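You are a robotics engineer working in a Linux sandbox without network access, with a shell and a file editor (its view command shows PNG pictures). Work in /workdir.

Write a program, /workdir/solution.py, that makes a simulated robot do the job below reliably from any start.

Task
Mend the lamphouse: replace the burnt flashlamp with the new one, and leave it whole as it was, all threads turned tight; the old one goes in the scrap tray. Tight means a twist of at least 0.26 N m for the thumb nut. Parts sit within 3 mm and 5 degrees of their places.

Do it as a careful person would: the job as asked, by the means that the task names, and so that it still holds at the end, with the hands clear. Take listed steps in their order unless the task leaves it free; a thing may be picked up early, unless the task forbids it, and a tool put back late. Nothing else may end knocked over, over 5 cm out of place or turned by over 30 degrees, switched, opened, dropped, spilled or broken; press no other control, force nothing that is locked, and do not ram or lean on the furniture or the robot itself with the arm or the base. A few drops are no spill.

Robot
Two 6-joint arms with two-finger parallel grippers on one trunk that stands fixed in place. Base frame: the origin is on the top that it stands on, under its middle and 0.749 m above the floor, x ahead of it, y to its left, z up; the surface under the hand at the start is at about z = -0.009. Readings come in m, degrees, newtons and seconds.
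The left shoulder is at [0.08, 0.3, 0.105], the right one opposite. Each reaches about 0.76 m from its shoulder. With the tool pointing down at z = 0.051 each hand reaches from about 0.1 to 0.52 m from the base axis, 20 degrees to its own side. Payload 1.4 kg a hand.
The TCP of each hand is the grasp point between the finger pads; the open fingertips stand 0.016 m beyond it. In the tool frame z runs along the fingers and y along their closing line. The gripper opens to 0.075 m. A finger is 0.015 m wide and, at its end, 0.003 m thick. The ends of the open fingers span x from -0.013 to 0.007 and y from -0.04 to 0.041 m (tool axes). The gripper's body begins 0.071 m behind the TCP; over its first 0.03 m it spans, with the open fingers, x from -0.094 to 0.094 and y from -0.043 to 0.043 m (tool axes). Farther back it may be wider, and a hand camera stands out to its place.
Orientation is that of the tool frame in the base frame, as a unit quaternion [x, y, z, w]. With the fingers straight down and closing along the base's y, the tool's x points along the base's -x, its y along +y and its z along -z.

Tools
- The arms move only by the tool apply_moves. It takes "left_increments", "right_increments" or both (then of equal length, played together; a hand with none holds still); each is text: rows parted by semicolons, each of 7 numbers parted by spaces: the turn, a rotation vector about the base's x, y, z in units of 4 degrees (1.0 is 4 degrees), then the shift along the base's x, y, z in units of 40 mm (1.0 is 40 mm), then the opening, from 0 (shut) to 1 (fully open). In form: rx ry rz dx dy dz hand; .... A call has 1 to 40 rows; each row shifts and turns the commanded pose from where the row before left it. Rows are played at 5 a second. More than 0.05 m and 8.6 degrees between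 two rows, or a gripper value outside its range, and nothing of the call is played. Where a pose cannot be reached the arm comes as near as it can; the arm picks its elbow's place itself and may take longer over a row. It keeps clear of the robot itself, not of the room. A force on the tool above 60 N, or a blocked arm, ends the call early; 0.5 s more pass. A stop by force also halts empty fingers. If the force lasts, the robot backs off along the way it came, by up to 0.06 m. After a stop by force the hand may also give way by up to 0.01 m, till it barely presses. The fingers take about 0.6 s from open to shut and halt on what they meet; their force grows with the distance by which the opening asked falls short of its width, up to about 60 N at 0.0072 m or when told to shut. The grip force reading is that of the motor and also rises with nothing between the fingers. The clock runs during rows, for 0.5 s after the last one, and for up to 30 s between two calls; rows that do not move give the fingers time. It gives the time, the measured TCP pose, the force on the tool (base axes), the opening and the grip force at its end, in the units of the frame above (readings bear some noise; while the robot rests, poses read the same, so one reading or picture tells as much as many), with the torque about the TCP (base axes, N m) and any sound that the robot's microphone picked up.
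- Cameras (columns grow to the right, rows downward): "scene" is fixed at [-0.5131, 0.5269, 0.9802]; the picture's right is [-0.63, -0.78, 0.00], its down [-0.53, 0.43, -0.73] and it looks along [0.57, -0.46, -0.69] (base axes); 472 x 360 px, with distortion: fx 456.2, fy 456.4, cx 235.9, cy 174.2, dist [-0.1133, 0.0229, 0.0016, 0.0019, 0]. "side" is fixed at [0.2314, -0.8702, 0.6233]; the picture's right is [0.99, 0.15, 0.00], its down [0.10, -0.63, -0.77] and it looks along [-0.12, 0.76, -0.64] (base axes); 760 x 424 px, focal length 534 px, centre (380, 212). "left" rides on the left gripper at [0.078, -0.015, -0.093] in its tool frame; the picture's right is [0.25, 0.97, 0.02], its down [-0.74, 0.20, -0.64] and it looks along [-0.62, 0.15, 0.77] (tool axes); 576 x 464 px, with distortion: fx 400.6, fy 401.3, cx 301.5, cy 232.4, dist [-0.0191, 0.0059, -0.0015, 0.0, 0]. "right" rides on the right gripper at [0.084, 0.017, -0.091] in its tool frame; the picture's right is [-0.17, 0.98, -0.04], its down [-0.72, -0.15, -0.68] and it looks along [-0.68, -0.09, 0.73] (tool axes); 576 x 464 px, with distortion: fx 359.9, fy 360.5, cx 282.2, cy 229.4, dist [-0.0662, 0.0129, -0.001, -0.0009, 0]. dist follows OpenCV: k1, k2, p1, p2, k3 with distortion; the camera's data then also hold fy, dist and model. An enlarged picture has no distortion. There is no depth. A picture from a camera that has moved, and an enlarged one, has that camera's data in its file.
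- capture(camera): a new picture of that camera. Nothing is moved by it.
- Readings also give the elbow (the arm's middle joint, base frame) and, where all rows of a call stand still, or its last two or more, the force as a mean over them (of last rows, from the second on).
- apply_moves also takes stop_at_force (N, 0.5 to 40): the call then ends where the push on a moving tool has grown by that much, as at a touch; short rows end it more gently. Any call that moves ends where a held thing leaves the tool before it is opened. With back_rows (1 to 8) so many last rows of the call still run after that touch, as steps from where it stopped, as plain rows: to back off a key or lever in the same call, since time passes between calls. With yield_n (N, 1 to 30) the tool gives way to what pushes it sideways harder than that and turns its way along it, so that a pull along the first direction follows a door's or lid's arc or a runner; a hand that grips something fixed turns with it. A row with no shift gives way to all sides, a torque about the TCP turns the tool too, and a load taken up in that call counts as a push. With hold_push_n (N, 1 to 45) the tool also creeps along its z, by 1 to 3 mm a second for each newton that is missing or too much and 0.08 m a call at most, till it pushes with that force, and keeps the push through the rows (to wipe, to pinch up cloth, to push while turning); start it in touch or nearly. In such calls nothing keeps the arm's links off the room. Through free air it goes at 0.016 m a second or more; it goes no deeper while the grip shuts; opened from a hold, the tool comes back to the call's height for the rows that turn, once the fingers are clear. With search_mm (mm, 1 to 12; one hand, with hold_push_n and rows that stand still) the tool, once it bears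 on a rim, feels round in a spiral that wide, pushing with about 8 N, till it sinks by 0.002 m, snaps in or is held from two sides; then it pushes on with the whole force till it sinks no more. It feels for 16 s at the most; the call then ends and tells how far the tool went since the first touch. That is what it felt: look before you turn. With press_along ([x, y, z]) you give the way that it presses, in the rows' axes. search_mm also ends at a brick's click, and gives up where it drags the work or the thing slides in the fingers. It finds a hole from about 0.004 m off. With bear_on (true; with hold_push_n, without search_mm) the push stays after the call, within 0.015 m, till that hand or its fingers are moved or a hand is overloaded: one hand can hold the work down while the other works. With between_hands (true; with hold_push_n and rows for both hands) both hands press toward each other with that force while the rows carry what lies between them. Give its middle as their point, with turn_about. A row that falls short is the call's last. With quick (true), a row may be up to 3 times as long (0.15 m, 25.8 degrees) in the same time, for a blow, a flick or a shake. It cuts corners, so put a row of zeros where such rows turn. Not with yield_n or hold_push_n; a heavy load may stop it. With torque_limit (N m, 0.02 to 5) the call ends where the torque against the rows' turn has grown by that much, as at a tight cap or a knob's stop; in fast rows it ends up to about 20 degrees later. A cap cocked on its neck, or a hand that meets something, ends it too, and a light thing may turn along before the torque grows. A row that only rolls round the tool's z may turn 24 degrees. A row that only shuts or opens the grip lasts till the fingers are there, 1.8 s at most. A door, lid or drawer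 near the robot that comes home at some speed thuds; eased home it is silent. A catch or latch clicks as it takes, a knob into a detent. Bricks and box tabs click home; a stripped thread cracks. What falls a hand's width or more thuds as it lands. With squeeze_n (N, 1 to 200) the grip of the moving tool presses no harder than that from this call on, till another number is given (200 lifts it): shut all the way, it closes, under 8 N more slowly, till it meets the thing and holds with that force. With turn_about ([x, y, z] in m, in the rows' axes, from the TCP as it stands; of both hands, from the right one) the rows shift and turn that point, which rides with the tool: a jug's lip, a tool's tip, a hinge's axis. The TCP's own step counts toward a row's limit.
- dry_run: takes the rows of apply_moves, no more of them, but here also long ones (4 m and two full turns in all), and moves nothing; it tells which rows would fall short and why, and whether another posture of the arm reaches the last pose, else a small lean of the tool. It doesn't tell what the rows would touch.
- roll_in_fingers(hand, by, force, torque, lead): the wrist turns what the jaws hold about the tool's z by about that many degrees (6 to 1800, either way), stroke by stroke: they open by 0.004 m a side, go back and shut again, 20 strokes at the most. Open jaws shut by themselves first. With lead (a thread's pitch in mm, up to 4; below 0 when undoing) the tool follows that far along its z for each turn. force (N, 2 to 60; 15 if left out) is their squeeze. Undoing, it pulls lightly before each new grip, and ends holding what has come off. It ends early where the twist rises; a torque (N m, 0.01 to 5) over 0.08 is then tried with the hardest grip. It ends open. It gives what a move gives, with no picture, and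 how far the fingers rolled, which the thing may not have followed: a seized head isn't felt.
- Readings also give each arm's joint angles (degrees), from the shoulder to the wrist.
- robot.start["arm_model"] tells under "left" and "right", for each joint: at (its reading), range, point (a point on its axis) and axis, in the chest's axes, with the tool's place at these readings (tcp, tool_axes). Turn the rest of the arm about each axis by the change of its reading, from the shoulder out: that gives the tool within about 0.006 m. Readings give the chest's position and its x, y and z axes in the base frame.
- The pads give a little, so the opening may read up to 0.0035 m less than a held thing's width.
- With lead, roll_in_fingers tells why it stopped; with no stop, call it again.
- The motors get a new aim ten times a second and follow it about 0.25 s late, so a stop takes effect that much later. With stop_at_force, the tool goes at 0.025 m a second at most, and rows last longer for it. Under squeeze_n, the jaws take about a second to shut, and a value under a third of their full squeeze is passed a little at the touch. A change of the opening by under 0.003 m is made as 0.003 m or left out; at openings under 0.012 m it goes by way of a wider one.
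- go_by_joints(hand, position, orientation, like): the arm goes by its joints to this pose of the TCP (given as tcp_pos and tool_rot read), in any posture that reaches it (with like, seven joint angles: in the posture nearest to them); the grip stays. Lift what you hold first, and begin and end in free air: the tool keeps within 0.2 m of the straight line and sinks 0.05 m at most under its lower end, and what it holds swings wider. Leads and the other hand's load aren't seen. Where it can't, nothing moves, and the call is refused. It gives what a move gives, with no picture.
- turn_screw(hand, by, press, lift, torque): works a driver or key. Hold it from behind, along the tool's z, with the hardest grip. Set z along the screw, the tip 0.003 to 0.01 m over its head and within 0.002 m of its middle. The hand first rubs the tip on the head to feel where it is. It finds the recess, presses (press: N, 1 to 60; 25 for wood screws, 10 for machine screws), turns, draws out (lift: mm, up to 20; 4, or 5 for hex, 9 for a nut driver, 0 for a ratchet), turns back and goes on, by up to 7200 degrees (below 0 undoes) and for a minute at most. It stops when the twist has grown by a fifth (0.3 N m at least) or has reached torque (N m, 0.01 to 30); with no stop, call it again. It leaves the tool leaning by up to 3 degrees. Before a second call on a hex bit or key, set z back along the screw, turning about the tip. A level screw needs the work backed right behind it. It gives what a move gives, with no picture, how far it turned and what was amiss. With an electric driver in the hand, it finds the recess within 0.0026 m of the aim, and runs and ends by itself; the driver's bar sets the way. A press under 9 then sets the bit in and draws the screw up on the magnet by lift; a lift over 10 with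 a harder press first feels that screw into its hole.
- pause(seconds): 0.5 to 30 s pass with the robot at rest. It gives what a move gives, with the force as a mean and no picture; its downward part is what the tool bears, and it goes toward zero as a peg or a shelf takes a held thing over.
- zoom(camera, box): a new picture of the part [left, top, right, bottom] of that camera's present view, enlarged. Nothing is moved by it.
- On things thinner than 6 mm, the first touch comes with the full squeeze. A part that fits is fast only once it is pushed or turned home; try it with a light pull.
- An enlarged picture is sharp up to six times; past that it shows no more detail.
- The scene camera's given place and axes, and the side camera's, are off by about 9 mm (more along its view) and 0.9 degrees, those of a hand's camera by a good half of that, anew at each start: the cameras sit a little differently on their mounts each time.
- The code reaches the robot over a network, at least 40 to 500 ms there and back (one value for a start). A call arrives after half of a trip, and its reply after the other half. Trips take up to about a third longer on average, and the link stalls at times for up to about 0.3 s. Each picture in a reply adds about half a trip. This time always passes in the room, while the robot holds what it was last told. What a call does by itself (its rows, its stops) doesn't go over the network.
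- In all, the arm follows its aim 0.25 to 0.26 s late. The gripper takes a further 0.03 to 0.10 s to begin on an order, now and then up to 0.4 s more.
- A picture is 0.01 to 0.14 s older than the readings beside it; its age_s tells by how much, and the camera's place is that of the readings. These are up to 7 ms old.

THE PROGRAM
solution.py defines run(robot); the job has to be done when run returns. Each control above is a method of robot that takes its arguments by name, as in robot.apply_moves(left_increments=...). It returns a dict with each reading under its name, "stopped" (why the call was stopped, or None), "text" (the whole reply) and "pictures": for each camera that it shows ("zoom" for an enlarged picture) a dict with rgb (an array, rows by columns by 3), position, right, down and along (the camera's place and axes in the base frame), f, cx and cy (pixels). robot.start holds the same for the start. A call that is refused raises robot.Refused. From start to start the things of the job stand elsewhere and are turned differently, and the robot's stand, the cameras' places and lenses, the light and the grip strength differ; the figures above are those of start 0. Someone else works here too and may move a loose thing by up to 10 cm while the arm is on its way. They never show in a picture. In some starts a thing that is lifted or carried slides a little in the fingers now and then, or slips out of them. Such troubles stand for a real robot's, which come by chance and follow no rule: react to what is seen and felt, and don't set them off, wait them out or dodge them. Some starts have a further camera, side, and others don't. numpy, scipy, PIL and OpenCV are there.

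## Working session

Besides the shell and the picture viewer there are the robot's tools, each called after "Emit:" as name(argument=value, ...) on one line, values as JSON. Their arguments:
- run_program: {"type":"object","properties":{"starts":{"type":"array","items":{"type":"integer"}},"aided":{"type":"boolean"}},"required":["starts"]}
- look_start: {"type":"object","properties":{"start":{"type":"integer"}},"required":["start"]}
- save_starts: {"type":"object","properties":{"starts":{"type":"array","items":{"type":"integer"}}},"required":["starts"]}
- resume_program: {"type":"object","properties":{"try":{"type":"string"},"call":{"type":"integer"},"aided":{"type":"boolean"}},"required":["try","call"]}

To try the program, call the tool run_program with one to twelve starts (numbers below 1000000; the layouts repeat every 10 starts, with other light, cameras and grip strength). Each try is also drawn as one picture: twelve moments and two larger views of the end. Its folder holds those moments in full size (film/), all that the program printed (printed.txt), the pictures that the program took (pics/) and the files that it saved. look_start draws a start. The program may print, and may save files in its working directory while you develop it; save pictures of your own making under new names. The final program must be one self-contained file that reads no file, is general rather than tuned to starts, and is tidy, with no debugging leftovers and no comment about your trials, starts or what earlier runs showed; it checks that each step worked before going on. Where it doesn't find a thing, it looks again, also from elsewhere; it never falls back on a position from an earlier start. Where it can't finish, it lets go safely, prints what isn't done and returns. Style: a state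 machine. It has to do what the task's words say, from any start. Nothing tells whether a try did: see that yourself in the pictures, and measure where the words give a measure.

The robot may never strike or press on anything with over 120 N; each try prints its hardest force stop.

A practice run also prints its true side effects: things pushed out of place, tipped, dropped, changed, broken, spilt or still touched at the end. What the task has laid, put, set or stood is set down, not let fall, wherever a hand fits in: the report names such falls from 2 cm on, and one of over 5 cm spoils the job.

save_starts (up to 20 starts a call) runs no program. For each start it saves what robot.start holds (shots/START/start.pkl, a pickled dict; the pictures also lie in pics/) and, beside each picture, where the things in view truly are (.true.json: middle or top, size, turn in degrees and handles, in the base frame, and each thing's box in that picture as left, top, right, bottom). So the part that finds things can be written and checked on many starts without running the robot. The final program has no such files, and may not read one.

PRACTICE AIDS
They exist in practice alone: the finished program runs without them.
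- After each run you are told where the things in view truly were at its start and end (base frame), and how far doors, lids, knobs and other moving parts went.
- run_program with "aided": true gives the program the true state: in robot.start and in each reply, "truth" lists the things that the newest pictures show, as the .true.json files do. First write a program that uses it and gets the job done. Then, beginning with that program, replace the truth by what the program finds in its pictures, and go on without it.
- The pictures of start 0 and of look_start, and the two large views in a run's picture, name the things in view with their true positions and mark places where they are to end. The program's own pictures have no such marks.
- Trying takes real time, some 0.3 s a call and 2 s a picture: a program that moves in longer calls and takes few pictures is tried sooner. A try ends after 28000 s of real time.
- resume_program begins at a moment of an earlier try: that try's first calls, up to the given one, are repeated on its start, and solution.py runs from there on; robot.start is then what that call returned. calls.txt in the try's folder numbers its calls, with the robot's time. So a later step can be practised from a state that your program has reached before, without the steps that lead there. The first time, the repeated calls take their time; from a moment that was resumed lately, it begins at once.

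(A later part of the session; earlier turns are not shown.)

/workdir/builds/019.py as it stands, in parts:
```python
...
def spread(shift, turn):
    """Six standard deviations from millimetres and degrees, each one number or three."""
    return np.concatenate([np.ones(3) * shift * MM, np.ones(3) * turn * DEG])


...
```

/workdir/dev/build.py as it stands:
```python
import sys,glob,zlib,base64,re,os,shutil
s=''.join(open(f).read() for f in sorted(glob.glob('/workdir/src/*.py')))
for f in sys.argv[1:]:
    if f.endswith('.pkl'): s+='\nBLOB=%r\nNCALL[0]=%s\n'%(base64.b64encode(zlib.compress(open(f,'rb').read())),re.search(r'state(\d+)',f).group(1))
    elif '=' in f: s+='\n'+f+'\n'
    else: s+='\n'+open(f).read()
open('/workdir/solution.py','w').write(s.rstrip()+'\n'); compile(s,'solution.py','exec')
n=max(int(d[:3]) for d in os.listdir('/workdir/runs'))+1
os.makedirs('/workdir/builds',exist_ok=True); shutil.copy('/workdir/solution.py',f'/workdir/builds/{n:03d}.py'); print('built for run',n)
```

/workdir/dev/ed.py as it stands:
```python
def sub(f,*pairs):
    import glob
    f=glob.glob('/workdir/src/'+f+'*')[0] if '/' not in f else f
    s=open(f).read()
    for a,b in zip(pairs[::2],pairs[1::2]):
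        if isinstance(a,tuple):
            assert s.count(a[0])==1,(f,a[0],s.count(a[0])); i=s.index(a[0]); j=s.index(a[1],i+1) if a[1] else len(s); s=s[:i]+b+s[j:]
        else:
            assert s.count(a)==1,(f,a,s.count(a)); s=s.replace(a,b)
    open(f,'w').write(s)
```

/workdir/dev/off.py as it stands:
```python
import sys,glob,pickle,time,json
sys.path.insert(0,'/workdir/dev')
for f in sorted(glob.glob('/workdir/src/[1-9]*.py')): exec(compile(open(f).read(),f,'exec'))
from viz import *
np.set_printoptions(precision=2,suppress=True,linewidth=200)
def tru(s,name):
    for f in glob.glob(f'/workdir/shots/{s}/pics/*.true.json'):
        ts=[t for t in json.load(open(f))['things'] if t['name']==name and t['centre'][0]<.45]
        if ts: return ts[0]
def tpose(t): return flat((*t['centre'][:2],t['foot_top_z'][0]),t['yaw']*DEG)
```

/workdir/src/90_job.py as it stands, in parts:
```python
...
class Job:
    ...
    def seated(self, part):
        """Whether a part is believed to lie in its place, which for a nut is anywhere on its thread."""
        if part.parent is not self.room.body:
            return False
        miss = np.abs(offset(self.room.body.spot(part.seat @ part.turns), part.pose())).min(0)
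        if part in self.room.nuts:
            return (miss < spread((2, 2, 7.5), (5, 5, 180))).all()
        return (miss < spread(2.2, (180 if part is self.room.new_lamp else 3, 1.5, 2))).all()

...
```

```bash
cd /workdir; python3 - <<'E'
exec(open('/workdir/dev/ed.py').read())
sub('90', "return (miss < spread(2.2, (180 if part is self.room.new_lamp else 3, 1.5, 2))).all()",
 "return (miss < spread(2.9, (180 if part is self.room.new_lamp else 4, 2.3, 3))).all()")
E
python3 dev/build.py dev/hooks.py; cd dev; cat fk.sh; HOOKS=1 python3 fake.py - 1 | tail -20; ./fk.sh 2>&1 | tail -30
```

```text
built for run 20
#!/bin/bash
# fk.sh move : fake on all ten layouts
cd /workdir/dev; python3 fake.py ${1:--} 0 1 2 3 > /tmp/f1 2>&1 & python3 fake.py ${1:--} 5 6 7 8 9 > /tmp/f2 2>&1; wait; cat /tmp/f1 /tmp/f2 | tail -12 | sed -E 's/(plate|hood|hlamp|nut):[LR]-?[0-9]+ ?//g' | cut -c1-${W:-300}
1 None 1 ok sim 820s cpu 18s clear 11 rows 968 strokeL255 strokeL260 plate:L0 hood:L0 hlamp:L0 hlamp:L0 hood:L0 plate:L0 nut:L0 nut:L0
0 None 0 ok sim 894s cpu 31s clear 11 rows 1242 strokeR250 strokeL210 
1 None 1 ok sim 820s cpu 22s clear 11 rows 968 strokeL255 strokeL260 
2 None 2 ok sim 920s cpu 36s clear 10 rows 1317 strokeR250 strokeL190 route left c=12 rows=28 2.4s 
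3 None 3 ok sim 828s cpu 25s clear 12 rows 912 strokeL200 strokeL260 
5 None 5 ok sim 832s cpu 26s clear 10 rows 1010 strokeL240 strokeL250 
6 None 6 ok sim 813s cpu 25s clear 9 rows 912 strokeL240 strokeL250 
7 None 7 ok sim 852s cpu 30s clear 0 rows 991 route left c=0 rows=11 0.6s strokeL185 route left c=0 rows=6 0.1s strokeL255 
8 None 8 ok sim 816s cpu 25s clear 11 rows 824 strokeL235 strokeL245 
9 None 9 ok sim 812s cpu 20s clear 7 rows 911 strokeL245 strokeL250 
```

Emit:
run_program(starts=[50,51,52,53,54,55,56,57,58,59,60,62], aided=true)

```text
start 50: the program ran to its end; ended at 1194 s after 864 calls; force stops 0; side effects: none; picture: runs/020_start50/film.png
truly, at the start (base frame, m): lamphouse body middle [0.197, -0.145, 0.033], turned -71.0 degrees; new flashlamp middle [0.114, 0.125, 0.012], turned 58.0 degrees; reflector hood middle [0.197, -0.145, 0.04], turned -71.0 degrees; clamp plate middle [0.197, -0.145, 0.064], turned -71.0 degrees; thumb nut middle [0.169, -0.062, 0.073], turned 103.0 degrees; thumb nut middle [0.226, -0.227, 0.072], turned -31.0 degrees; scrap top [0.269, -0.371, -0.005], turned -78.0 degrees; scrap tray middle [0.269, -0.371, 0.005], turned -78.0 degrees; leaflet middle [0.379, -0.069, 0.124], turned -81.0 degrees; leaflet middle [0.567, 0.015, 0.124], turned 99.0 degrees; lamp cradle middle [0.114, 0.125, 0.001], turned -122.0 degrees; white flat box left lid wing middle [0.705, 0.168, -0.007], turned to 0.0 degrees (shut 90.0, open 0.0); cage parts tray middle [0.528, 0.611, 0.008], turned -81.0 degrees; white flat box lid flap middle [0.782, 0.275, -0.007], turned to 0.0 degrees (shut 90.0, open 0.0); white flat box lid middle [0.796, 0.179, -0.007], turned to 0.0 degrees (shut 90.0, open 0.0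)
truly, at the end (base frame, m): lamphouse body middle [0.197, -0.145, 0.033], turned -71.0 degrees; new flashlamp middle [0.198, -0.145, 0.04], turned 109.0 degrees; reflector hood middle [0.198, -0.144, 0.04], turned -71.0 degrees; clamp plate middle [0.197, -0.144, 0.064], turned -71.0 degrees; thumb nut middle [0.169, -0.062, 0.071], turned -115.0 degrees; thumb nut middle [0.226, -0.227, 0.071], turned -80.0 degrees; burnt flashlamp middle [0.268, -0.371, 0.001], turned 102.0 degrees; scrap top [0.268, -0.371, -0.005], turned -78.0 degrees; scrap tray middle [0.268, -0.371, 0.005], turned -78.0 degrees; yellow coax plug middle [0.273, -0.747, -0.002], turned -81.0 degrees; yellow coax lead middle [0.174, -0.788, -0.006]; lamp cradle middle [0.114, 0.126, 0.001], turned -122.0 degrees; cage plate middle [0.122, 0.822, -0.003], turned -77.0 degrees; yellow coax plug middle [0.281, -0.798, -0.002], turned -81.0 degrees; cage plate middle [0.216, 0.837, -0.003], turned -87.0 degrees; cage parts tray middle [0.528, 0.611, 0.008], turned -81.0 degrees
truly, parts that move: white flat box left lid wing turns from 90 (shut) to 0 (open) degrees: 0 at the start, 0 to 0 on the way, 0 at the end; white flat box lid flap turns from 90 (shut) to 0 (open) degrees: 0 at the start, 0 to 0 on the way, 0 at the end; white flat box lid turns from 90 (shut) to 0 (open) degrees: 0 at the start, 0 to 0 on the way, 0 at the end; white flat box left front ear turns from 90 (shut) to 0 (open) degrees: -0 at the start, -0 to -0 on the way, -0 at the end
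The lamphouse is mended.
sim 1194.0 calls 864 real 1345 cpu 83

start 51: the program ran to its end; ended at 1253 s after 1006 calls; force stops 0; side effects: none; picture: runs/020_start51/film.png
truly, at the start (base frame, m): lamphouse body middle [0.182, 0.236, 0.028], turned -112.0 degrees; new flashlamp middle [0.244, 0.429, 0.009], turned 28.0 degrees; reflector hood middle [0.182, 0.236, 0.035], turned -112.0 degrees; clamp plate middle [0.182, 0.236, 0.056], turned -112.0 degrees; thumb nut middle [0.211, 0.309, 0.063], turned -112.0 degrees; thumb nut middle [0.152, 0.163, 0.064], turned 12.0 degrees; scrap top [0.163, -0.085, -0.006], turned -101.0 degrees; leaflet middle [0.378, 0.164, 0.123], turned -102.0 degrees; lamp cradle middle [0.244, 0.428, 0.0], turned -152.0 degrees; leaflet middle [0.584, 0.177, 0.123], turned 78.0 degrees; white tray middle [0.669, -0.435, 0.004], turned 78.0 degrees; scrap tray middle [0.163, -0.085, 0.004], turned -101.0 degrees; grating case middle [0.742, -0.183, 0.004], turned 161.0 degrees; yellow coax plug middle [0.04, -0.433, -0.002], turned -102.0 degrees; white flat box left front ear middle [0.69, -0.039, -0.008], turned to -0.0 degrees (shut 90.0, open 0.0); yellow coax plug middle [0.029, -0.483, -0.002], turned -102.0 degrees
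truly, at the end (base frame, m): lamphouse body middle [0.18, 0.236, 0.028], turned -112.0 degrees; new flashlamp middle [0.181, 0.236, 0.035], turned 68.0 degrees; reflector hood middle [0.181, 0.236, 0.035], turned -112.0 degrees; clamp plate middle [0.18, 0.236, 0.056], turned -112.0 degrees; thumb nut middle [0.21, 0.309, 0.063], turned 62.0 degrees; thumb nut middle [0.151, 0.163, 0.063], turned 158.0 degrees; burnt flashlamp middle [0.156, -0.083, 0.0], turned 78.0 degrees; scrap top [0.163, -0.085, -0.006], turned -101.0 degrees; lamp cradle middle [0.244, 0.428, 0.0], turned -152.0 degrees; yellow coax plug middle [0.04, -0.433, -0.002], turned -102.0 degrees; yellow coax plug middle [0.029, -0.483, -0.002], turned -102.0 degrees; yellow coax lead middle [-0.067, -0.437, -0.007]; leaflet middle [0.378, 0.164, 0.123], turned -102.0 degrees; scrap tray middle [0.163, -0.085, 0.004], turned -101.0 degrees
truly, parts that move: white flat box left front ear turns from 90 (shut) to 0 (open) degrees: -0 at the start, -0 to -0 on the way, -0 at the end; white flat box left lid wing turns from 90 (shut) to 0 (open) degrees: 0 at the start, 0 to 0 on the way, 0 at the end
The lamphouse is mended.
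sim 1252.8 calls 1006 real 1440 cpu 64

start 52: the program ran to its end; ended at 1376 s after 1013 calls; force stops 0; side effects: none; picture: runs/020_start52/film.png
truly, at the start (base frame, m): lamphouse body middle [0.153, 0.0, 0.036], turned -82.0 degrees; new flashlamp middle [0.186, 0.252, 0.015], turned 129.0 degrees; reflector hood middle [0.153, 0.0, 0.044], turned -82.0 degrees; clamp plate middle [0.153, 0.0, 0.068], turned -82.0 degrees; thumb nut middle [0.14, 0.089, 0.078], turned -164.0 degrees; thumb nut middle [0.166, -0.088, 0.077], turned 45.0 degrees; scrap top [0.239, -0.321, -0.002], turned -78.0 degrees; lamp cradle middle [0.187, 0.252, 0.004], turned -51.0 degrees; scrap tray middle [0.239, -0.321, 0.007], turned -78.0 degrees; leaflet middle [0.353, -0.034, 0.127], turned -81.0 degrees; leaflet middle [0.541, 0.052, 0.127], turned 99.0 degrees; yellow coax plug middle [0.252, -0.712, 0.001], turned -81.0 degrees; cage parts tray middle [0.443, 0.607, 0.012], turned -112.0 degrees; yellow coax plug middle [0.26, -0.763, 0.001], turned -81.0 degrees; white flat box left lid wing middle [0.677, 0.206, -0.005], turned to 0.0 degrees (shut 90.0, open 0.0); yellow coax lead middle [0.154, -0.754, -0.003]
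truly, at the end (base frame, m): lamphouse body middle [0.152, 0.0, 0.036], turned -82.0 degrees; new flashlamp middle [0.151, 0.001, 0.044], turned 98.0 degrees; reflector hood middle [0.151, 0.0, 0.044], turned -82.0 degrees; clamp plate middle [0.151, 0.0, 0.068], turned -82.0 degrees; thumb nut middle [0.139, 0.089, 0.075], turned 106.0 degrees; thumb nut middle [0.164, -0.088, 0.076], turned 135.0 degrees; burnt flashlamp middle [0.241, -0.321, 0.004], turned -78.0 degrees; scrap top [0.239, -0.322, -0.002], turned -78.0 degrees; scrap tray middle [0.239, -0.322, 0.007], turned -78.0 degrees; lamp cradle middle [0.186, 0.251, 0.004], turned -50.0 degrees; yellow coax plug middle [0.252, -0.712, 0.001], turned -81.0 degrees; yellow coax lead middle [0.154, -0.754, -0.003]; cage parts tray middle [0.443, 0.607, 0.012], turned -112.0 degrees; yellow coax plug middle [0.26, -0.763, 0.001], turned -81.0 degrees; cage plate middle [0.089, 0.856, 0.0], turned -77.0 degrees; cage plate middle [0.183, 0.871, 0.0], turned -87.0 degrees
truly, parts that move: white flat box left lid wing turns from 90 (shut) to 0 (open) degrees: 0 at the start, 0 to 0 on the way, 0 at the end; white flat box left front ear turns from 90 (shut) to 0 (open) degrees: -0 at the start, -0 to -0 on the way, -0 at the end
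The lamphouse is mended.
sim 1376.0 calls 1013 real 1579 cpu 87

start 53: the program ran to its end; ended at 1872 s after 1093 calls; force stops 0; side effects: none; picture: runs/020_start53/film.png
truly, at the start (base frame, m): lamphouse body middle [0.16, 0.123, 0.04], turned -100.0 degrees; new flashlamp middle [0.212, 0.374, 0.018], turned 72.0 degrees; reflector hood middle [0.16, 0.123, 0.048], turned -100.0 degrees; clamp plate middle [0.16, 0.123, 0.073], turned -100.0 degrees; thumb nut middle [0.175, 0.213, 0.082], turned 171.0 degrees; thumb nut middle [0.145, 0.033, 0.08], turned -100.0 degrees; scrap top [0.18, -0.135, 0.0], turned -96.0 degrees; lamp cradle middle [0.213, 0.374, 0.007], turned -108.0 degrees; leaflet middle [0.389, 0.102, 0.129], turned -101.0 degrees; scrap tray middle [0.18, -0.135, 0.01], turned -96.0 degrees; leaflet middle [0.595, 0.117, 0.129], turned 79.0 degrees; white flat box left front ear middle [0.703, -0.098, -0.002], turned to -0.0 degrees (shut 90.0, open 0.0); white tray middle [0.67, -0.544, 0.011], turned 52.0 degrees; grating case middle [0.774, -0.256, 0.011], turned -160.0 degrees; yellow coax plug middle [0.057, -0.498, 0.003], turned -101.0 degrees; white flat box inner wall middle [0.792, -0.174, -0.002], turned to 0.0 degrees (shut 90.0, open 0.0)
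truly, at the end (base frame, m): lamphouse body middle [0.16, 0.123, 0.04], turned -99.0 degrees; new flashlamp middle [0.16, 0.124, 0.048], turned -100.0 degrees; reflector hood middle [0.16, 0.124, 0.048], turned -99.0 degrees; clamp plate middle [0.16, 0.123, 0.073], turned -100.0 degrees; thumb nut middle [0.175, 0.213, 0.08], turned 97.0 degrees; thumb nut middle [0.145, 0.033, 0.08], turned 102.0 degrees; burnt flashlamp middle [0.179, -0.136, 0.007], turned -96.0 degrees; scrap top [0.185, -0.135, 0.0], turned -96.0 degrees; yellow coax plug middle [0.057, -0.498, 0.003], turned -101.0 degrees; lamp cradle middle [0.211, 0.374, 0.007], turned -108.0 degrees; yellow coax plug middle [0.047, -0.549, 0.003], turned -101.0 degrees; yellow coax lead middle [-0.05, -0.503, -0.001]; scrap tray middle [0.185, -0.135, 0.01], turned -96.0 degrees; leaflet middle [0.389, 0.102, 0.129], turned -101.0 degrees
truly, parts that move: white flat box left front ear turns from 90 (shut) to 0 (open) degrees: -0 at the start, -0 to -0 on the way, -0 at the end; white flat box inner wall turns from 90 (shut) to 0 (open) degrees: 0 at the start, 0 to 0 on the way, 0 at the end
While trying to take off the second thumb nut: the second thumb nut doesn't come off.
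The lamphouse is mended.
sim 1871.7 calls 1093 real 2027 cpu 79

start 54: the program ran to its end; ended at 1106 s after 874 calls; force stops 0; side effects: none; picture: runs/020_start54/film.png
truly, at the start (base frame, m): 
truly, at the end (base frame, m): lamphouse body middle [0.215, 0.111, 0.035], turned -96.0 degrees; reflector hood middle [0.216, 0.111, 0.042], turned -96.0 degrees; clamp plate middle [0.215, 0.112, 0.064], turned -96.0 degrees; thumb nut middle [0.223, 0.192, 0.07], turned 112.0 degrees; thumb nut middle [0.208, 0.031, 0.07], turned 32.0 degrees; burnt flashlamp middle [0.19, -0.207, 0.006], turned -95.0 degrees; scrap top [0.189, -0.206, 0.0], turned -94.0 degrees; yellow coax plug middle [0.076, -0.575, 0.003], turned -100.0 degrees; lamp cradle middle [0.276, 0.338, 0.006], turned -102.0 degrees; yellow coax plug middle [0.067, -0.626, 0.003], turned -100.0 degrees; yellow coax lead middle [-0.03, -0.583, -0.001]; scrap tray middle [0.189, -0.206, 0.009], turned -94.0 degrees
The lamphouse is mended.
sim 1105.8 calls 874 real 1228 cpu 73

start 55: the program ran to its end; ended at 1124 s after 915 calls; force stops 0; side effects: none; picture: runs/020_start55/film.png
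truly, at the start (base frame, m): lamphouse body middle [0.186, 0.088, 0.034], turned -91.0 degrees; new flashlamp middle [0.187, 0.361, 0.015], turned 99.0 degrees; reflector hood middle [0.186, 0.088, 0.041], turned -91.0 degrees; clamp plate middle [0.186, 0.089, 0.063], turned -91.0 degrees; thumb nut middle [0.188, 0.169, 0.069], turned -91.0 degrees; thumb nut middle [0.185, 0.008, 0.07], turned 151.0 degrees; scrap top [0.206, -0.189, 0.0], turned -92.0 degrees; lamp cradle middle [0.187, 0.361, 0.005], turned -81.0 degrees; scrap tray middle [0.206, -0.189, 0.01], turned -92.0 degrees; leaflet middle [0.378, 0.084, 0.128], turned -92.0 degrees; leaflet middle [0.579, 0.13, 0.128], turned 88.0 degrees; yellow coax plug middle [0.144, -0.561, 0.003], turned -92.0 degrees; white flat box left front ear middle [0.72, -0.065, -0.003], turned to -0.0 degrees (shut 90.0, open 0.0); white tray middle [0.765, -0.458, 0.011], turned 88.0 degrees; yellow coax plug middle [0.142, -0.613, 0.003], turned -92.0 degrees
truly, at the end (base frame, m): lamphouse body middle [0.184, 0.089, 0.034], turned -92.0 degrees; new flashlamp middle [0.184, 0.089, 0.041], turned -92.0 degrees; reflector hood middle [0.184, 0.089, 0.041], turned -92.0 degrees; clamp plate middle [0.183, 0.09, 0.063], turned -92.0 degrees; thumb nut middle [0.187, 0.17, 0.07], turned 8.0 degrees; thumb nut middle [0.182, 0.009, 0.07], turned 145.0 degrees; burnt flashlamp middle [0.206, -0.191, 0.006], turned -93.0 degrees; scrap top [0.205, -0.189, 0.0], turned -92.0 degrees; yellow coax plug middle [0.144, -0.561, 0.003], turned -92.0 degrees; lamp cradle middle [0.184, 0.36, 0.005], turned -81.0 degrees; yellow coax plug middle [0.142, -0.613, 0.003], turned -92.0 degrees; yellow coax lead middle [0.04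, -0.583, -0.002]; scrap tray middle [0.205, -0.189, 0.01], turned -92.0 degrees; leaflet middle [0.378, 0.084, 0.128], turned -92.0 degrees
truly, parts that move: white flat box left front ear turns from 90 (shut) to 0 (open) degrees: -0 at the start, -0 to -0 on the way, -0 at the end
The lamphouse is mended.
sim 1124.2 calls 915 real 1321 cpu 67

start 56: the program ran to its end; ended at 1106 s after 885 calls; force stops 0; side effects: none; picture: runs/020_start56/film.png
truly, at the start (base frame, m): lamphouse body middle [0.231, 0.127, 0.038], turned -105.0 degrees; new flashlamp middle [0.25, 0.413, 0.016], turned 79.0 degrees; reflector hood middle [0.231, 0.127, 0.046], turned -105.0 degrees; clamp plate middle [0.231, 0.127, 0.071], turned -105.0 degrees; thumb nut middle [0.254, 0.215, 0.078], turned -105.0 degrees; thumb nut middle [0.208, 0.039, 0.079], turned -126.0 degrees; scrap top [0.189, -0.157, -0.001], turned -94.0 degrees; lamp cradle middle [0.251, 0.412, 0.006], turned -101.0 degrees; leaflet middle [0.395, 0.089, 0.127], turned -101.0 degrees; scrap tray middle [0.189, -0.157, 0.009], turned -94.0 degrees; leaflet middle [0.6, 0.105, 0.127], turned 79.0 degrees; white flat box left front ear middle [0.71, -0.109, -0.004], turned to -0.0 degrees (shut 90.0, open 0.0); grating case middle [0.783, -0.252, 0.008], turned 172.0 degrees; white tray middle [0.742, -0.517, 0.011], turned 112.0 degrees; white flat box inner wall middle [0.799, -0.185, -0.004], turned to 0.0 degrees (shut 90.0, open 0.0); white flat box wall top middle [0.805, -0.157, -0.004], turned to -0.0 degrees (shut 90.0, open 0.0)
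truly, at the end (base frame, m): lamphouse body middle [0.229, 0.127, 0.038], turned -105.0 degrees; new flashlamp middle [0.229, 0.127, 0.046], turned -105.0 degrees; reflector hood middle [0.228, 0.126, 0.046], turned -104.0 degrees; clamp plate middle [0.229, 0.127, 0.071], turned -105.0 degrees; thumb nut middle [0.252, 0.215, 0.078], turned -151.0 degrees; thumb nut middle [0.206, 0.039, 0.078], turned 2.0 degrees; burnt flashlamp middle [0.19, -0.156, 0.005], turned -94.0 degrees; scrap top [0.189, -0.157, -0.001], turned -94.0 degrees; yellow coax plug middle [0.067, -0.513, 0.002], turned -101.0 degrees; lamp cradle middle [0.249, 0.413, 0.006], turned -101.0 degrees; yellow coax plug middle [0.057, -0.564, 0.002], turned -101.0 degrees; yellow coax lead middle [-0.04, -0.519, -0.003]; scrap tray middle [0.189, -0.157, 0.009], turned -94.0 degrees
truly, parts that move: white flat box left front ear turns from 90 (shut) to 0 (open) degrees: -0 at the start, -0 to -0 on the way, -0 at the end; white flat box inner wall turns from 90 (shut) to 0 (open) degrees: 0 at the start, 0 to 0 on the way, 0 at the end; white flat box wall top turns from 90 (shut) to 0 (open) degrees: -0 at the start, -0 to -0 on the way, -0 at the end; white flat box left lid wing turns from 90 (shut) to 0 (open) degrees: 0 at the start, 0 to 0 on the way, 0 at the end
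The lamphouse is mended.
sim 1105.8 calls 885 real 1301 cpu 66

start 57: the program ran to its end; ended at 1342 s after 940 calls; force stops 0; side effects: none; picture: runs/020_start57/film.png
truly, at the start (base frame, m): lamphouse body middle [0.135, 0.062, 0.032], turned -102.0 degrees; new flashlamp middle [0.196, 0.397, 0.011], turned 110.0 degrees; reflector hood middle [0.135, 0.062, 0.04], turned -102.0 degrees; clamp plate middle [0.135, 0.062, 0.064], turned -102.0 degrees; thumb nut middle [0.154, 0.147, 0.071], turned -102.0 degrees; thumb nut middle [0.116, -0.024, 0.072], turned 102.0 degrees; scrap top [0.207, -0.234, -0.005], turned -93.0 degrees; lamp cradle middle [0.196, 0.396, 0.001], turned -70.0 degrees; scrap tray middle [0.207, -0.234, 0.005], turned -93.0 degrees; leaflet middle [0.373, 0.061, 0.123], turned -91.0 degrees; leaflet middle [0.573, 0.112, 0.123], turned 89.0 degrees; yellow coax plug middle [0.155, -0.59, -0.002], turned -91.0 degrees; white flat box left front ear middle [0.718, -0.079, -0.008], turned to -0.0 degrees (shut 90.0, open 0.0); white tray middle [0.773, -0.471, 0.007], turned 89.0 degrees; grating case middle [0.814, -0.25, 0.005], turned 125.0 degrees; yellow coax plug middle [0.154, -0.642, -0.002], turned -91.0 degrees
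truly, at the end (base frame, m): lamphouse body middle [0.128, 0.064, 0.032], turned -111.0 degrees; new flashlamp middle [0.128, 0.063, 0.04], turned -110.0 degrees; reflector hood middle [0.129, 0.064, 0.04], turned -110.0 degrees; clamp plate middle [0.129, 0.064, 0.063], turned -111.0 degrees; thumb nut middle [0.159, 0.146, 0.071], turned 138.0 degrees; thumb nut middle [0.097, -0.018, 0.071], turned -162.0 degrees; burnt flashlamp middle [0.208, -0.236, 0.001], turned 86.0 degrees; scrap top [0.208, -0.233, -0.005], turned -93.0 degrees; lamp cradle middle [0.196, 0.397, 0.001], turned -70.0 degrees; yellow coax plug middle [0.155, -0.59, -0.002], turned -91.0 degrees; yellow coax plug middle [0.154, -0.642, -0.002], turned -91.0 degrees; yellow coax lead middle [0.051, -0.614, -0.007]; scrap tray middle [0.208, -0.233, 0.005], turned -93.0 degrees
truly, parts that move: white flat box left front ear turns from 90 (shut) to 0 (open) degrees: -0 at the start, -0 to -0 on the way, -0 at the end; white flat box left lid wing turns from 90 (shut) to 0 (open) degrees: 0 at the start, 0 to 0 on the way, 0 at the end
While trying to lay the burnt flashlamp in the scrap tray: the burnt flashlamp came down on something.
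While trying to tighten the first thumb nut: the lamphouse turns along with the first thumb nut.
The lamphouse is mended.
sim 1341.5 calls 940 real 1607 cpu 90

start 58: the program ran to its end; ended at 1726 s after 1106 calls; force stops 0; side effects: none; picture: runs/020_start58/film.png
truly, at the start (base frame, m): lamphouse body middle [0.207, 0.04, 0.037], turned -103.0 degrees; new flashlamp middle [0.285, 0.358, 0.017], turned 132.0 degrees; reflector hood middle [0.207, 0.04, 0.044], turned -103.0 degrees; clamp plate middle [0.207, 0.04, 0.067], turned -103.0 degrees; thumb nut middle [0.226, 0.122, 0.076], turned 125.0 degrees; thumb nut middle [0.187, -0.042, 0.075], turned 174.0 degrees; scrap top [0.198, -0.227, 0.001], turned -91.0 degrees; lamp cradle middle [0.285, 0.358, 0.007], turned -48.0 degrees; scrap tray middle [0.198, -0.227, 0.011], turned -91.0 degrees; leaflet middle [0.381, 0.045, 0.13], turned -96.0 degrees; leaflet middle [0.584, 0.08, 0.13], turned 84.0 degrees; white flat box left front ear middle [0.713, -0.124, -0.002], turned to -0.0 degrees (shut 90.0, open 0.0); grating case middle [0.807, -0.316, 0.01], turned 129.0 degrees; yellow coax plug middle [0.109, -0.585, 0.004], turned -96.0 degrees; white flat box inner wall middle [0.809, -0.191, -0.002], turned to 0.0 degrees (shut 90.0, open 0.0); white flat box left side middle [0.724, -0.017, -0.002], turned to -0.0 degrees (shut 90.0, open 0.0)
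truly, at the end (base frame, m): lamphouse body middle [0.201, 0.046, 0.037], turned -112.0 degrees; new flashlamp middle [0.202, 0.046, 0.044], turned -112.0 degrees; reflector hood middle [0.202, 0.045, 0.044], turned -112.0 degrees; clamp plate middle [0.202, 0.046, 0.067], turned -112.0 degrees; thumb nut middle [0.233, 0.124, 0.074], turned 101.0 degrees; thumb nut middle [0.17, -0.032, 0.074], turned 154.0 degrees; burnt flashlamp middle [0.196, -0.227, 0.007], turned -91.0 degrees; scrap top [0.197, -0.227, 0.001], turned -91.0 degrees; yellow coax plug middle [0.109, -0.585, 0.004], turned -96.0 degrees; lamp cradle middle [0.285, 0.358, 0.007], turned -48.0 degrees; yellow coax plug middle [0.104, -0.636, 0.004], turned -96.0 degrees; yellow coax lead middle [0.003, -0.6, 0.0]; scrap tray middle [0.197, -0.227, 0.011], turned -91.0 degrees
truly, parts that move: white flat box left front ear turns from 90 (shut) to 0 (open) degrees: -0 at the start, -0 to -0 on the way, -0 at the end; white flat box inner wall turns from 90 (shut) to 0 (open) degrees: 0 at the start, 0 to 0 on the way, 0 at the end; white flat box left side turns from 90 (shut) to 0 (open) degrees: -0 at the start, -0 to -0 on the way, -0 at the end
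While trying to tighten the first thumb nut: the lamphouse turns along with the first thumb nut.
The lamphouse is mended.
sim 1725.7 calls 1106 real 2088 cpu 102

start 59: the program ran to its end; ended at 1039 s after 828 calls; force stops 0; side effects: none; picture: runs/020_start59/film.png
truly, at the start (base frame, m): lamphouse body middle [0.236, 0.177, 0.037], turned -107.0 degrees; new flashlamp middle [0.23, 0.421, 0.015], turned 56.0 degrees; reflector hood middle [0.236, 0.177, 0.045], turned -107.0 degrees; clamp plate middle [0.236, 0.177, 0.07], turned -107.0 degrees; thumb nut middle [0.262, 0.264, 0.078], turned 35.0 degrees; thumb nut middle [0.209, 0.09, 0.078], turned 35.0 degrees; scrap top [0.168, -0.105, -0.002], turned -105.0 degrees; lamp cradle middle [0.23, 0.421, 0.005], turned -124.0 degrees; leaflet middle [0.395, 0.125, 0.127], turned -105.0 degrees; scrap tray middle [0.168, -0.105, 0.007], turned -105.0 degrees; white tray middle [0.627, -0.511, 0.008], turned 103.0 degrees; leaflet middle [0.601, 0.127, 0.127], turned 75.0 degrees; grating case middle [0.732, -0.283, 0.008], turned 138.0 degrees; white flat box left front ear middle [0.696, -0.094, -0.005], turned to -0.0 degrees (shut 90.0, open 0.0); yellow coax plug middle [0.027, -0.455, 0.001], turned -105.0 degrees; white flat box inner wall middle [0.78, -0.175, -0.005], turned to 0.0 degrees (shut 90.0, open 0.0)
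truly, at the end (base frame, m): lamphouse body middle [0.235, 0.177, 0.037], turned -107.0 degrees; new flashlamp middle [0.235, 0.177, 0.045], turned 73.0 degrees; reflector hood middle [0.235, 0.177, 0.045], turned -107.0 degrees; clamp plate middle [0.236, 0.176, 0.07], turned -107.0 degrees; thumb nut middle [0.262, 0.264, 0.077], turned 19.0 degrees; thumb nut middle [0.208, 0.09, 0.077], turned -50.0 degrees; burnt flashlamp middle [0.167, -0.104, 0.004], turned 75.0 degrees; scrap top [0.168, -0.105, -0.002], turned -105.0 degrees; lamp cradle middle [0.229, 0.421, 0.005], turned -124.0 degrees; yellow coax plug middle [0.027, -0.455, 0.001], turned -105.0 degrees; yellow coax plug middle [0.014, -0.505, 0.001], turned -105.0 degrees; yellow coax lead middle [-0.08, -0.453, -0.003]; scrap tray middle [0.168, -0.105, 0.007], turned -105.0 degrees; leaflet middle [0.395, 0.125, 0.127], turned -105.0 degrees
truly, parts that move: white flat box left front ear turns from 90 (shut) to 0 (open) degrees: -0 at the start, -0 to -0 on the way, -0 at the end; white flat box inner wall turns from 90 (shut) to 0 (open) degrees: 0 at the start, 0 to 0 on the way, 0 at the end
While trying to screw on the second thumb nut: the aim has moved.
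The lamphouse is mended.
sim 1038.6 calls 828 real 1207 cpu 62

start 60: the program ran to its end; ended at 1113 s after 686 calls; force stops 0; side effects: none; picture: runs/020_start60/film.png
truly, at the start (base frame, m): lamphouse body middle [0.197, -0.145, 0.033], turned -71.0 degrees; new flashlamp middle [0.114, 0.125, 0.012], turned 58.0 degrees; reflector hood middle [0.197, -0.145, 0.04], turned -71.0 degrees; clamp plate middle [0.197, -0.145, 0.064], turned -71.0 degrees; thumb nut middle [0.169, -0.062, 0.073], turned 103.0 degrees; thumb nut middle [0.226, -0.227, 0.072], turned -31.0 degrees; scrap top [0.269, -0.371, -0.005], turned -78.0 degrees; scrap tray middle [0.269, -0.371, 0.005], turned -78.0 degrees; leaflet middle [0.379, -0.069, 0.124], turned -81.0 degrees; leaflet middle [0.567, 0.015, 0.124], turned 99.0 degrees; lamp cradle middle [0.114, 0.125, 0.001], turned -122.0 degrees; white flat box left lid wing middle [0.705, 0.168, -0.007], turned to 0.0 degrees (shut 90.0, open 0.0); cage parts tray middle [0.528, 0.611, 0.008], turned -81.0 degrees; white flat box lid flap middle [0.782, 0.275, -0.007], turned to 0.0 degrees (shut 90.0, open 0.0); white flat box left back ear middle [0.711, 0.062, -0.007], turned to 0.0 degrees (shut 90.0, open 0.0); white flat box lid middle [0.796, 0.179, -0.007], turned to 0.0 degrees (shut 90.0, open 0.0)
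truly, at the end (base frame, m): lamphouse body middle [0.197, -0.145, 0.033], turned -71.0 degrees; new flashlamp middle [0.197, -0.145, 0.04], turned 109.0 degrees; reflector hood middle [0.197, -0.145, 0.04], turned -71.0 degrees; clamp plate middle [0.198, -0.144, 0.064], turned -71.0 degrees; thumb nut middle [0.169, -0.062, 0.072], turned -4.0 degrees; thumb nut middle [0.214, -0.216, 0.074], turned 71.0 degrees; burnt flashlamp middle [0.272, -0.371, 0.001], turned 102.0 degrees; scrap top [0.262, -0.372, -0.005], turned -78.0 degrees; scrap tray middle [0.262, -0.372, 0.005], turned -78.0 degrees; yellow coax plug middle [0.273, -0.747, -0.002], turned -81.0 degrees; yellow coax lead middle [0.174, -0.788, -0.006]; lamp cradle middle [0.113, 0.126, 0.001], turned -122.0 degrees; cage plate middle [0.122, 0.822, -0.003], turned -77.0 degrees; yellow coax plug middle [0.281, -0.798, -0.002], turned -81.0 degrees; cage plate middle [0.216, 0.837, -0.003], turned -87.0 degrees; cage parts tray middle [0.528, 0.611, 0.008], turned -81.0 degrees
truly, parts that move: white flat box left lid wing turns from 90 (shut) to 0 (open) degrees: 0 at the start, 0 to 0 on the way, 0 at the end; white flat box lid flap turns from 90 (shut) to 0 (open) degrees: 0 at the start, 0 to 0 on the way, 0 at the end; white flat box left back ear turns from 90 (shut) to 0 (open) degrees: 0 at the start, 0 to 0 on the way, 0 at the end; white flat box lid turns from 90 (shut) to 0 (open) degrees: 0 at the start, 0 to 0 on the way, 0 at the end; white flat box left front ear turns from 90 (shut) to 0 (open) degrees: -0 at the start, -0 to -0 on the way, -0 at the end
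While trying to screw on the second thumb nut: the second thumb nut isn't where it was put.
While trying to screw on the second thumb nut: no hand can bring the second thumb nut there.
While trying to screw on the second thumb nut: no hand can bring the second thumb nut there.
While trying to screw on the second thumb nut: no hand can bring the second thumb nut there.
While trying to screw on the second thumb nut: no hand can bring the second thumb nut there.
Not done: screw on the second thumb nut; draw the second thumb nut snug; tighten the first thumb nut; tighten the second thumb nut; try both thumb nuts again; look the work over.
sim 1113.3 calls 686 real 1111 cpu 73

start 62: the program ran to its end; ended at 1393 s after 957 calls; force stops 0; side effects: none; picture: runs/020_start62/film.png
truly, at the start (base frame, m): lamphouse body middle [0.153, 0.0, 0.036], turned -82.0 degrees; new flashlamp middle [0.186, 0.252, 0.015], turned 129.0 degrees; reflector hood middle [0.153, 0.0, 0.044], turned -82.0 degrees; clamp plate middle [0.153, 0.0, 0.068], turned -82.0 degrees; thumb nut middle [0.14, 0.089, 0.078], turned -164.0 degrees; thumb nut middle [0.166, -0.088, 0.077], turned 45.0 degrees; scrap top [0.239, -0.321, -0.002], turned -78.0 degrees; lamp cradle middle [0.187, 0.252, 0.004], turned -51.0 degrees; scrap tray middle [0.239, -0.321, 0.007], turned -78.0 degrees; leaflet middle [0.353, -0.034, 0.127], turned -81.0 degrees; leaflet middle [0.541, 0.052, 0.127], turned 99.0 degrees; cage parts tray middle [0.443, 0.607, 0.012], turned -112.0 degrees; white flat box left lid wing middle [0.677, 0.206, -0.005], turned to 0.0 degrees (shut 90.0, open 0.0); yellow coax lead middle [0.154, -0.754, -0.003]
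truly, at the end (base frame, m): lamphouse body middle [0.153, 0.0, 0.036], turned -83.0 degrees; new flashlamp middle [0.153, 0.0, 0.044], turned 97.0 degrees; reflector hood middle [0.152, 0.0, 0.044], turned -83.0 degrees; clamp plate middle [0.152, 0.0, 0.068], turned -83.0 degrees; thumb nut middle [0.141, 0.089, 0.075], turned 143.0 degrees; thumb nut middle [0.164, -0.088, 0.076], turned -6.0 degrees; burnt flashlamp middle [0.234, -0.323, 0.004], turned -78.0 degrees; scrap top [0.239, -0.321, -0.002], turned -78.0 degrees; scrap tray middle [0.239, -0.321, 0.007], turned -78.0 degrees; lamp cradle middle [0.186, 0.252, 0.004], turned -51.0 degrees; yellow coax plug middle [0.252, -0.712, 0.001], turned -81.0 degrees; yellow coax lead middle [0.154, -0.754, -0.003]; yellow coax plug middle [0.26, -0.763, 0.001], turned -81.0 degrees; cage parts tray middle [0.443, 0.607, 0.012], turned -112.0 degrees; cage plate middle [0.183, 0.871, 0.0], turned -87.0 degrees
truly, parts that move: white flat box left lid wing turns from 90 (shut) to 0 (open) degrees: 0 at the start, 0 to 0 on the way, 0 at the end; white flat box lid turns from 90 (shut) to 0 (open) degrees: 0 at the start, 0 to 0 on the way, 0 at the end; white flat box left front ear turns from 90 (shut) to 0 (open) degrees: -0 at the start, -0 to -0 on the way, -0 at the end
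While trying to screw on the second thumb nut: the right hand was stopped: out of reach.
The lamphouse is mended.
sim 1392.9 calls 957 real 1536 cpu 81
```

```bash
cd /workdir; cat dev/g.sh; grep -n "=====" runs/020_start60/dbg.txt; awk '/===== 12/{c++} c==1' runs/020_start60/dbg.txt | cut -c1-200 | tail -90
```

```text
#!/bin/bash
# g.sh run from to [regex]
awk -v a=$2 -v b=$3 '{n=substr($1,2)+0} n>=a&&n<=b' /workdir/runs/$1/dbg.txt | grep -E "${4:-.}" | grep -v -E "ERR|\] +(rest|go|acquaint|take_vantage) " | sed -E 's/turn [-0-9.e]+ ->  None//; s/ +/ /g; s/~fit (left|right)/~/; s/ [0-9]+s\]/]/' | cut -c1-${W:-130}
1:[5 2s] ===== 0 find the things failures 0 scale 1.000
110:[54 86s] ===== 1 loosen the first thumb nut failures 0 scale 1.027
163:[88 133s] ===== 2 loosen the second thumb nut failures 0 scale 1.027
219:[124 188s] ===== 3 take off the second thumb nut failures 0 scale 1.030
283:[194 309s] ===== 4 take off the first thumb nut failures 0 scale 1.029
342:[261 429s] ===== 5 lift off the clamp plate failures 0 scale 1.030
368:[293 474s] ===== 6 lift off the reflector hood failures 0 scale 1.030
394:[322 520s] ===== 7 lay the burnt flashlamp in the scrap tray failures 0 scale 1.030
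425:[349 566s] ===== 8 fit the new flashlamp failures 0 scale 1.031
468:[388 625s] ===== 9 fit the reflector hood failures 0 scale 1.031
509:[435 698s] ===== 10 fit the clamp plate failures 0 scale 1.030
551:[476 752s] ===== 11 screw on the first thumb nut failures 0 scale 1.030
642:[576 918s] ===== 12 screw on the second thumb nut failures 0 scale 1.030
795:[674 1091s] ===== 12 screw on the second thumb nut failures 1 scale 1.029
802:[676 1095s] ===== 12 screw on the second thumb nut failures 2 scale 1.029
809:[678 1098s] ===== 12 screw on the second thumb nut failures 3 scale 1.029
816:[680 1100s] ===== 12 screw on the second thumb nut failures 4 scale 1.029
[627 1006s]   refind R second_thumb_nut
[627 1006s]    inspect R second_thumb_nut
[627 1006s]     take_vantage R
[627 1006s]      rest L
[627 1006s]      go R
[630 1011s]     ~fit right 0.56 z=2.8 d=0.5mm/0.2 | house=0.55/70 plate=0.75/50 nut=0.91/18 nut=0.01/21
[630 1011s]     ~fit right 0.55 z=2.8 d=0.5mm/0.3 | house=0.51/71 plate=0.77/50 nut=0.90/18 nut=0.01/20
[630 1011s]     ~fit right 0.55 z=2.8 d=0.5mm/0.3 | house=0.52/71 plate=0.79/50 nut=0.90/18 nut=0.01/20
[630 1011s]     take_vantage R
[630 1011s]      rest L
[630 1011s]      go R
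[633 1020s]     ~fit right 0.61 z=1.2 d=0.5mm/0.2 | house=0.57/33 hood=0.44/4 plate=0.90/40 nut=0.01/18
[633 1020s]     ~fit right 0.60 z=1.1 d=0.5mm/0.2 | house=0.60/33 hood=0.45/4 plate=0.90/40 nut=0.00/18
[633 1020s]     ~fit right 0.61 z=1.1 d=0.6mm/0.2 | house=0.60/33 hood=0.45/4 plate=0.90/40 nut=0.00/18
[633 1020s]    inspect R lamphouse
[633 1020s]     take_vantage R
[633 1020s]      rest L
[633 1020s]      go R
[636 1025s]     ~fit right 0.78 z=1.5 d=0.7mm/0.2 | house=0.70/67 plate=0.79/40 nut=0.95/20
[637 1025s]     ~fit right 0.81 z=0.8 d=0.1mm/0.0 | house=0.75/65 plate=0.80/40 nut=0.95/20
[637 1025s]     ~fit right 0.00 z=0.0 d=0.0mm/0.0 | 
[637 1025s]     ~fit right 0.55 z=0.2 d=0.3mm/0.0 | tray=0.55/2
[637 1025s]     ~fit right 0.77 z=0.8 d=0.4mm/0.1 | aflet=0.77/13
[637 1025s]    find second_thumb_nut
[637 1025s]     take_vantage R
[637 1025s]      rest L
[637 1025s]      go R
[641 1030s]      ~fit scene 0.23 z=0.3 d=4.7mm/0.1 | nut=0.23/14
[641 1030s]      ~fit scene 0.34 z=0.2 d=3.6mm/0.1 | nut=0.34/16
[641 1030s]     spot second_thumb_nut ->  
[641 1030s]     take_vantage R
[641 1030s]      rest L
[641 1030s]      go R
[645 1034s]      ~fit scene 0.25 z=0.3 d=4.1mm/0.2 | nut=0.25/14
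[645 1034s]      ~fit scene 0.47 z=0.8 d=16.9mm/0.5 | nut=0.47/13
[645 1034s]      ~fit scene 0.54 z=0.5 d=16.5mm/0.2 | nut=0.54/14
[645 1034s]     spot second_thumb_nut ->  (array([   0.1, -186.8,   -7.8]), 88)
[645 1034s]     inspect R second_thumb_nut
[645 1034s]      take_vantage R
[645 1034s]       rest L
[645 1034s]       go R
[648 1040s]      ~fit right 0.31 z=1.4 d=30.0mm/0.0 | nut=0.31/10
[648 1040s]      ~fit right 0.30 z=1.4 d=29.6mm/0.0 | nut=0.30/10
[648 1040s]      ~fit right 0.21 z=1.3 d=28.9mm/0.0 | nut=0.21/13
[648 1040s]      take_vantage R
[648 1040s]       rest L
[648 1040s]       go R
[651 1047s]      ~fit right 0.35 z=0.9 d=20.3mm/0.0 | nut=0.35/14
[651 1047s]      ~fit right 0.34 z=0.9 d=20.3mm/0.0 | nut=0.34/14
[651 1047s]      ~fit right 0.35 z=0.9 d=20.3mm/0.0 | nut=0.35/14
[651 1047s]     overview
[651 1047s]      go L
[653 1053s]      go R
[658 1058s]      ~fit left 0.50 z=0.4 d=24.1mm/0.0 | nut=0.50/6
[658 1058s]      ~fit scene 0.00 z=0.0 d=0.0mm/0.0 | 
[658 1058s]      ~fit scene 0.00 z=0.0 d=0.0mm/0.0 | 
[658 1058s]     spot second_thumb_nut ->  (array([ 395.8, -672.8,   -7.8]), 4)
[658 1058s]     inspect R second_thumb_nut
[658 1058s]      take_vantage R
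[658 1058s]       rest L
[658 1058s]        go L
[660 1066s]       go R
[663 1074s]      ~fit right 0.16 z=0.7 d=5.8mm/0.1 | nut=0.16/17
[663 1074s]      ~fit right 0.15 z=0.9 d=6.2mm/0.1 | nut=0.15/16
[663 1074s]      ~fit right 0.17 z=0.8 d=9.6mm/0.0 | nut=0.17/17
[663 1074s]      take_vantage R
[663 1074s]       rest L
[663 1074s]       go R
[666 1078s]      ~fit right 0.34 z=0.8 d=8.2mm/0.0 | nut=0.34/16
[666 1078s]      ~fit right 0.34 z=0.8 d=8.2mm/0.0 | nut=0.34/16
[666 1078s]      ~fit right 0.34 z=0.6 d=8.3mm/0.0 | nut=0.34/16
[666 1078s]     take_vantage R
[666 1078s]      rest L
[666 1078s]      go R
[670 1085s]      ~fit scene 0.50 z=0.2 d=7.6mm/0.1 | nut=0.50/12
[670 1085s]      ~fit scene 0.25 z=0.1 d=4.0mm/0.0 | nut=0.25/10
[670 1085s]     spot second_thumb_nut ->  (array([168.8, -19.2,  -7.8]), 52)
[670 1085s]     inspect R second_thumb_nut
[670 1085s]      take_vantage R
[670 1085s]       rest L
[670 1085s]       go R
[673 1091s]      ~fit right 0.48 z=1.3 d=24.4mm/0.0 | nut=0.48/8
[673 1091s]      ~fit right 0.51 z=1.2 d=22.5mm/0.0 | nut=0.51/8
[673 1091s]      ~fit right 0.57 z=1.1 d=22.6mm/0.0 | nut=0.57/8
[674 1091s]      ~fit right 0.84 z=1.1 d=0.5mm/0.0 | house=0.76/67 plate=0.87/51 nut=0.96/22
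[674 1091s]      ~fit right 0.00 z=0.0 d=0.0mm/0.0 | 
[674 1091s]      ~fit right 0.00 z=0.0 d=0.0mm/0.0 | 
[674 1091s]      ~fit right 0.71 z=0.7 d=0.2mm/0.1 | aflet=0.71/17
[674 1091s]   TROUBLE the second thumb nut isn't where it was put
[674 1091s] ERR aflet [ 0 -2  3] tray [-6 -5  0] radle [-1  0  2] house [-5 -1  1] hlamp [-7 -3  1] hlamp [-5 -1  1] hood [-5 -1  1] plate [-5 -1  1] nut [-4  0  2] nut [  2  21 -72]
```

```bash
cd /workdir; W=190 dev/g.sh 020_start60 576 627; ls runs/020_start60/ | grep -E "^o0(59|6[0-3])" | tr '\n' ' '; cat dev/mont.py dev/tt.py
```

```text
[576] ~ 0.81 z=3.1 d=2.0mm/0.4 | house=0.86/55 hood=0.51/7 plate=0.76/56 nut=0.92/22
[576] let_go -> 0.001731 
[576] ===== 12 screw on the second thumb nut failures 0 scale 1.030
[576] bring second_thumb_nut lamphouse
[578] pick R second_thumb_nut
[578] straddle R second_thumb_nut
[578] approach R second_thumb_nut
[582] ~ 0.92 z=0.7 d=0.6mm/0.1 | nut=0.92/21
[584] ~ 0.88 z=1.0 d=0.4mm/0.1 | nut=0.88/23
[585] settle R -> [-0. -0.2 0.4 -0.1 -0.1 -0.3]
[587] ~ 0.85 z=1.0 d=0.6mm/0.1 | nut=0.85/25
[591] settle R -> [-0.9 -2. -0.2 0. -0.2 -0.4]
[592] clasp R second_thumb_nut -> gap 24.6 of 28.2
[592] adopt R second_thumb_nut -> hold [ 0.2 0. -23.3 0. -0.2 -0. ] q [ 93. -20.8 147.7 51.8 87. -109.4]
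[594] draw_up R 0.004 -> True push 0.7
[595] ~ 0.96 z=0.7 d=0.7mm/0.8 | nut=0.96/17
[595] place R lamphouse
[595] approach R lamphouse
[599] ~ 0.99 z=0.4 d=0.3mm/0.3 | nut=0.99/17
[599] ~ 0.69 z=2.4 d=0.6mm/0.2 | house=0.59/50 plate=0.86/46
[599] ~ 0.70 z=2.2 d=0.8mm/0.3 | house=0.59/50 plate=0.85/46
[599] ~ 0.70 z=2.2 d=0.8mm/0.3 | house=0.59/50 plate=0.85/46
[599] insert R
[601] ~ 0.97 z=0.2 d=0.0mm/0.1 | nut=0.97/17
[601] ~ 0.65 z=2.4 d=0.6mm/0.2 | house=0.58/39 plate=0.82/46
[601] ~ 0.66 z=2.0 d=0.6mm/0.2 | house=0.57/39 plate=0.83/46
[601] ~ 0.64 z=2.0 d=0.6mm/0.2 | house=0.57/41 plate=0.83/46
[603] ~ 0.99 z=0.2 d=0.1mm/0.1 | nut=0.99/17
[603] ~ 0.66 z=1.4 d=0.3mm/0.1 | house=0.61/40 plate=0.80/46
[603] ~ 0.60 z=0.9 d=0.3mm/0.1 | house=0.52/41 plate=0.80/46
[603] ~ 0.59 z=0.8 d=0.4mm/0.1 | house=0.53/40 plate=0.77/46
[604] ~ 0.93 z=1.0 d=0.3mm/0.4 | nut=0.93/23
[604] ~ 0.85 z=2.9 d=0.3mm/0.2 | house=0.84/27 plate=0.84/38
[606] settle R -> [ 3.2 -1. 0.9 -0. -0.2 -1.2]
[608] settle R -> [-0.8 -1.6 -0.6 0.3 -0.3 0.3]
[610] settle R -> [ 3.2 -1.7 -0.1 -0.1 0.2 -0.9]
[612] touch_down R -> 0.005977 push 7.2 off [ 2.2 -1.1 -6. -0.2 0.5 -0.4]
[613] wriggle R 2 -> z 97.6
[616] touch_down R -> 0.001234 push 8.8 off [ 0.1 -0.3 -1.2 0. -0. -0.1]
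[617] ~ 0.87 z=0.3 d=0.3mm/0.5 | nut=0.87/17
[617] ~ 0.57 z=1.6 d=0.3mm/0.2 | house=0.43/39 plate=0.87/48
[617] ~ 0.59 z=1.4 d=0.3mm/0.2 | house=0.43/39 plate=0.90/48
[617] ~ 0.61 z=1.4 d=0.3mm/0.2 | house=0.46/39 plate=0.90/48
[617] release R second_thumb_nut
[621] ~ 0.49 z=1.0 d=0.2mm/0.1 | house=0.59/46 plate=0.82/42 nut=0.08/21
[621] ~ 0.49 z=0.9 d=0.3mm/0.0 | house=0.59/46 plate=0.82/42 nut=0.07/21
[621] ~ 0.49 z=1.8 d=0.2mm/0.1 | house=0.62/47 plate=0.83/42 nut=0.06/22
[621] inspect R second_thumb_nut
[624] ~ 0.54 z=2.3 d=0.6mm/0.2 | house=0.53/38 plate=0.74/38 nut=0.08/22
[624] ~ 0.53 z=2.0 d=0.6mm/0.2 | house=0.52/38 plate=0.74/38 nut=0.05/22
[624] ~ 0.54 z=2.0 d=0.6mm/0.2 | house=0.52/38 plate=0.74/38 nut=0.05/22
[627] ~ 0.69 z=2.5 d=0.6mm/0.2 | house=0.78/32 hood=0.22/5 plate=0.92/48 nut=0.03/19
[627] ~ 0.73 z=1.7 d=0.7mm/0.2 | house=0.78/30 hood=0.23/5 plate=0.94/49 nut=0.01/18
[627] ~ 0.70 z=2.4 d=0.7mm/0.2 | house=0.78/31 hood=0.22/5 plate=0.96/48 nut=0.02/19
[627] refind R second_thumb_nut
[627] inspect R second_thumb_nut
o0595r.jpg o0599r.jpg o0601r.jpg o0603r.jpg o0604r.jpg o0617r.jpg o0621r.jpg o0624r.jpg o0627r.jpg o0630r.jpg o0633r.jpg o0636r.jpg o0637r.jpg import sys
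from PIL import Image, ImageDraw
out=sys.argv[1]; n=int(sys.argv[2]); fs=sys.argv[3:]
ims=[Image.open(f).convert('RGB') for f in fs]
w=max(i.width for i in ims);h=max(i.height for i in ims)
im=Image.new('RGB',(w*n,h*((len(ims)+n-1)//n)))
for k,i in enumerate(ims):
    ImageDraw.Draw(i).text((3,3),'/'.join(fs[k].split('/')[-3:]),fill=(255,255,0))
    im.paste(i,((k%n)*w,(k//n)*h))
im.save(out)
# python3 dev/tt.py run name from to : truth of a thing whenever it changes
import sys,pickle,re,numpy as np
run='/workdir/runs/'+sys.argv[1]; L=pickle.load(open(run+'/log.pkl','rb')); n0=int(re.match(r'\[(\d+)',open(run+'/dbg.txt').read()).group(1)); n0=0 if n0<=5 else n0; seen=[]; st={}
for n,(nm,kw,r) in enumerate(L,n0):
    st.update(r)
    if int(sys.argv[3])<=n<=int(sys.argv[4]):
        ts=[(tuple(int(round(x*1000)) for x in t['centre']),t['yaw'],t['tilt']) for t in r.get('truth',[]) if sys.argv[2] in t['name'] and 'centre' in t]
        new=[t for t in ts if t not in seen[-3:]]
        if new: print(n,*new,'gaps %.1f %.1f'%(st['left_finger_gap']*1000,st['right_finger_gap']*1000)); seen+=new
```

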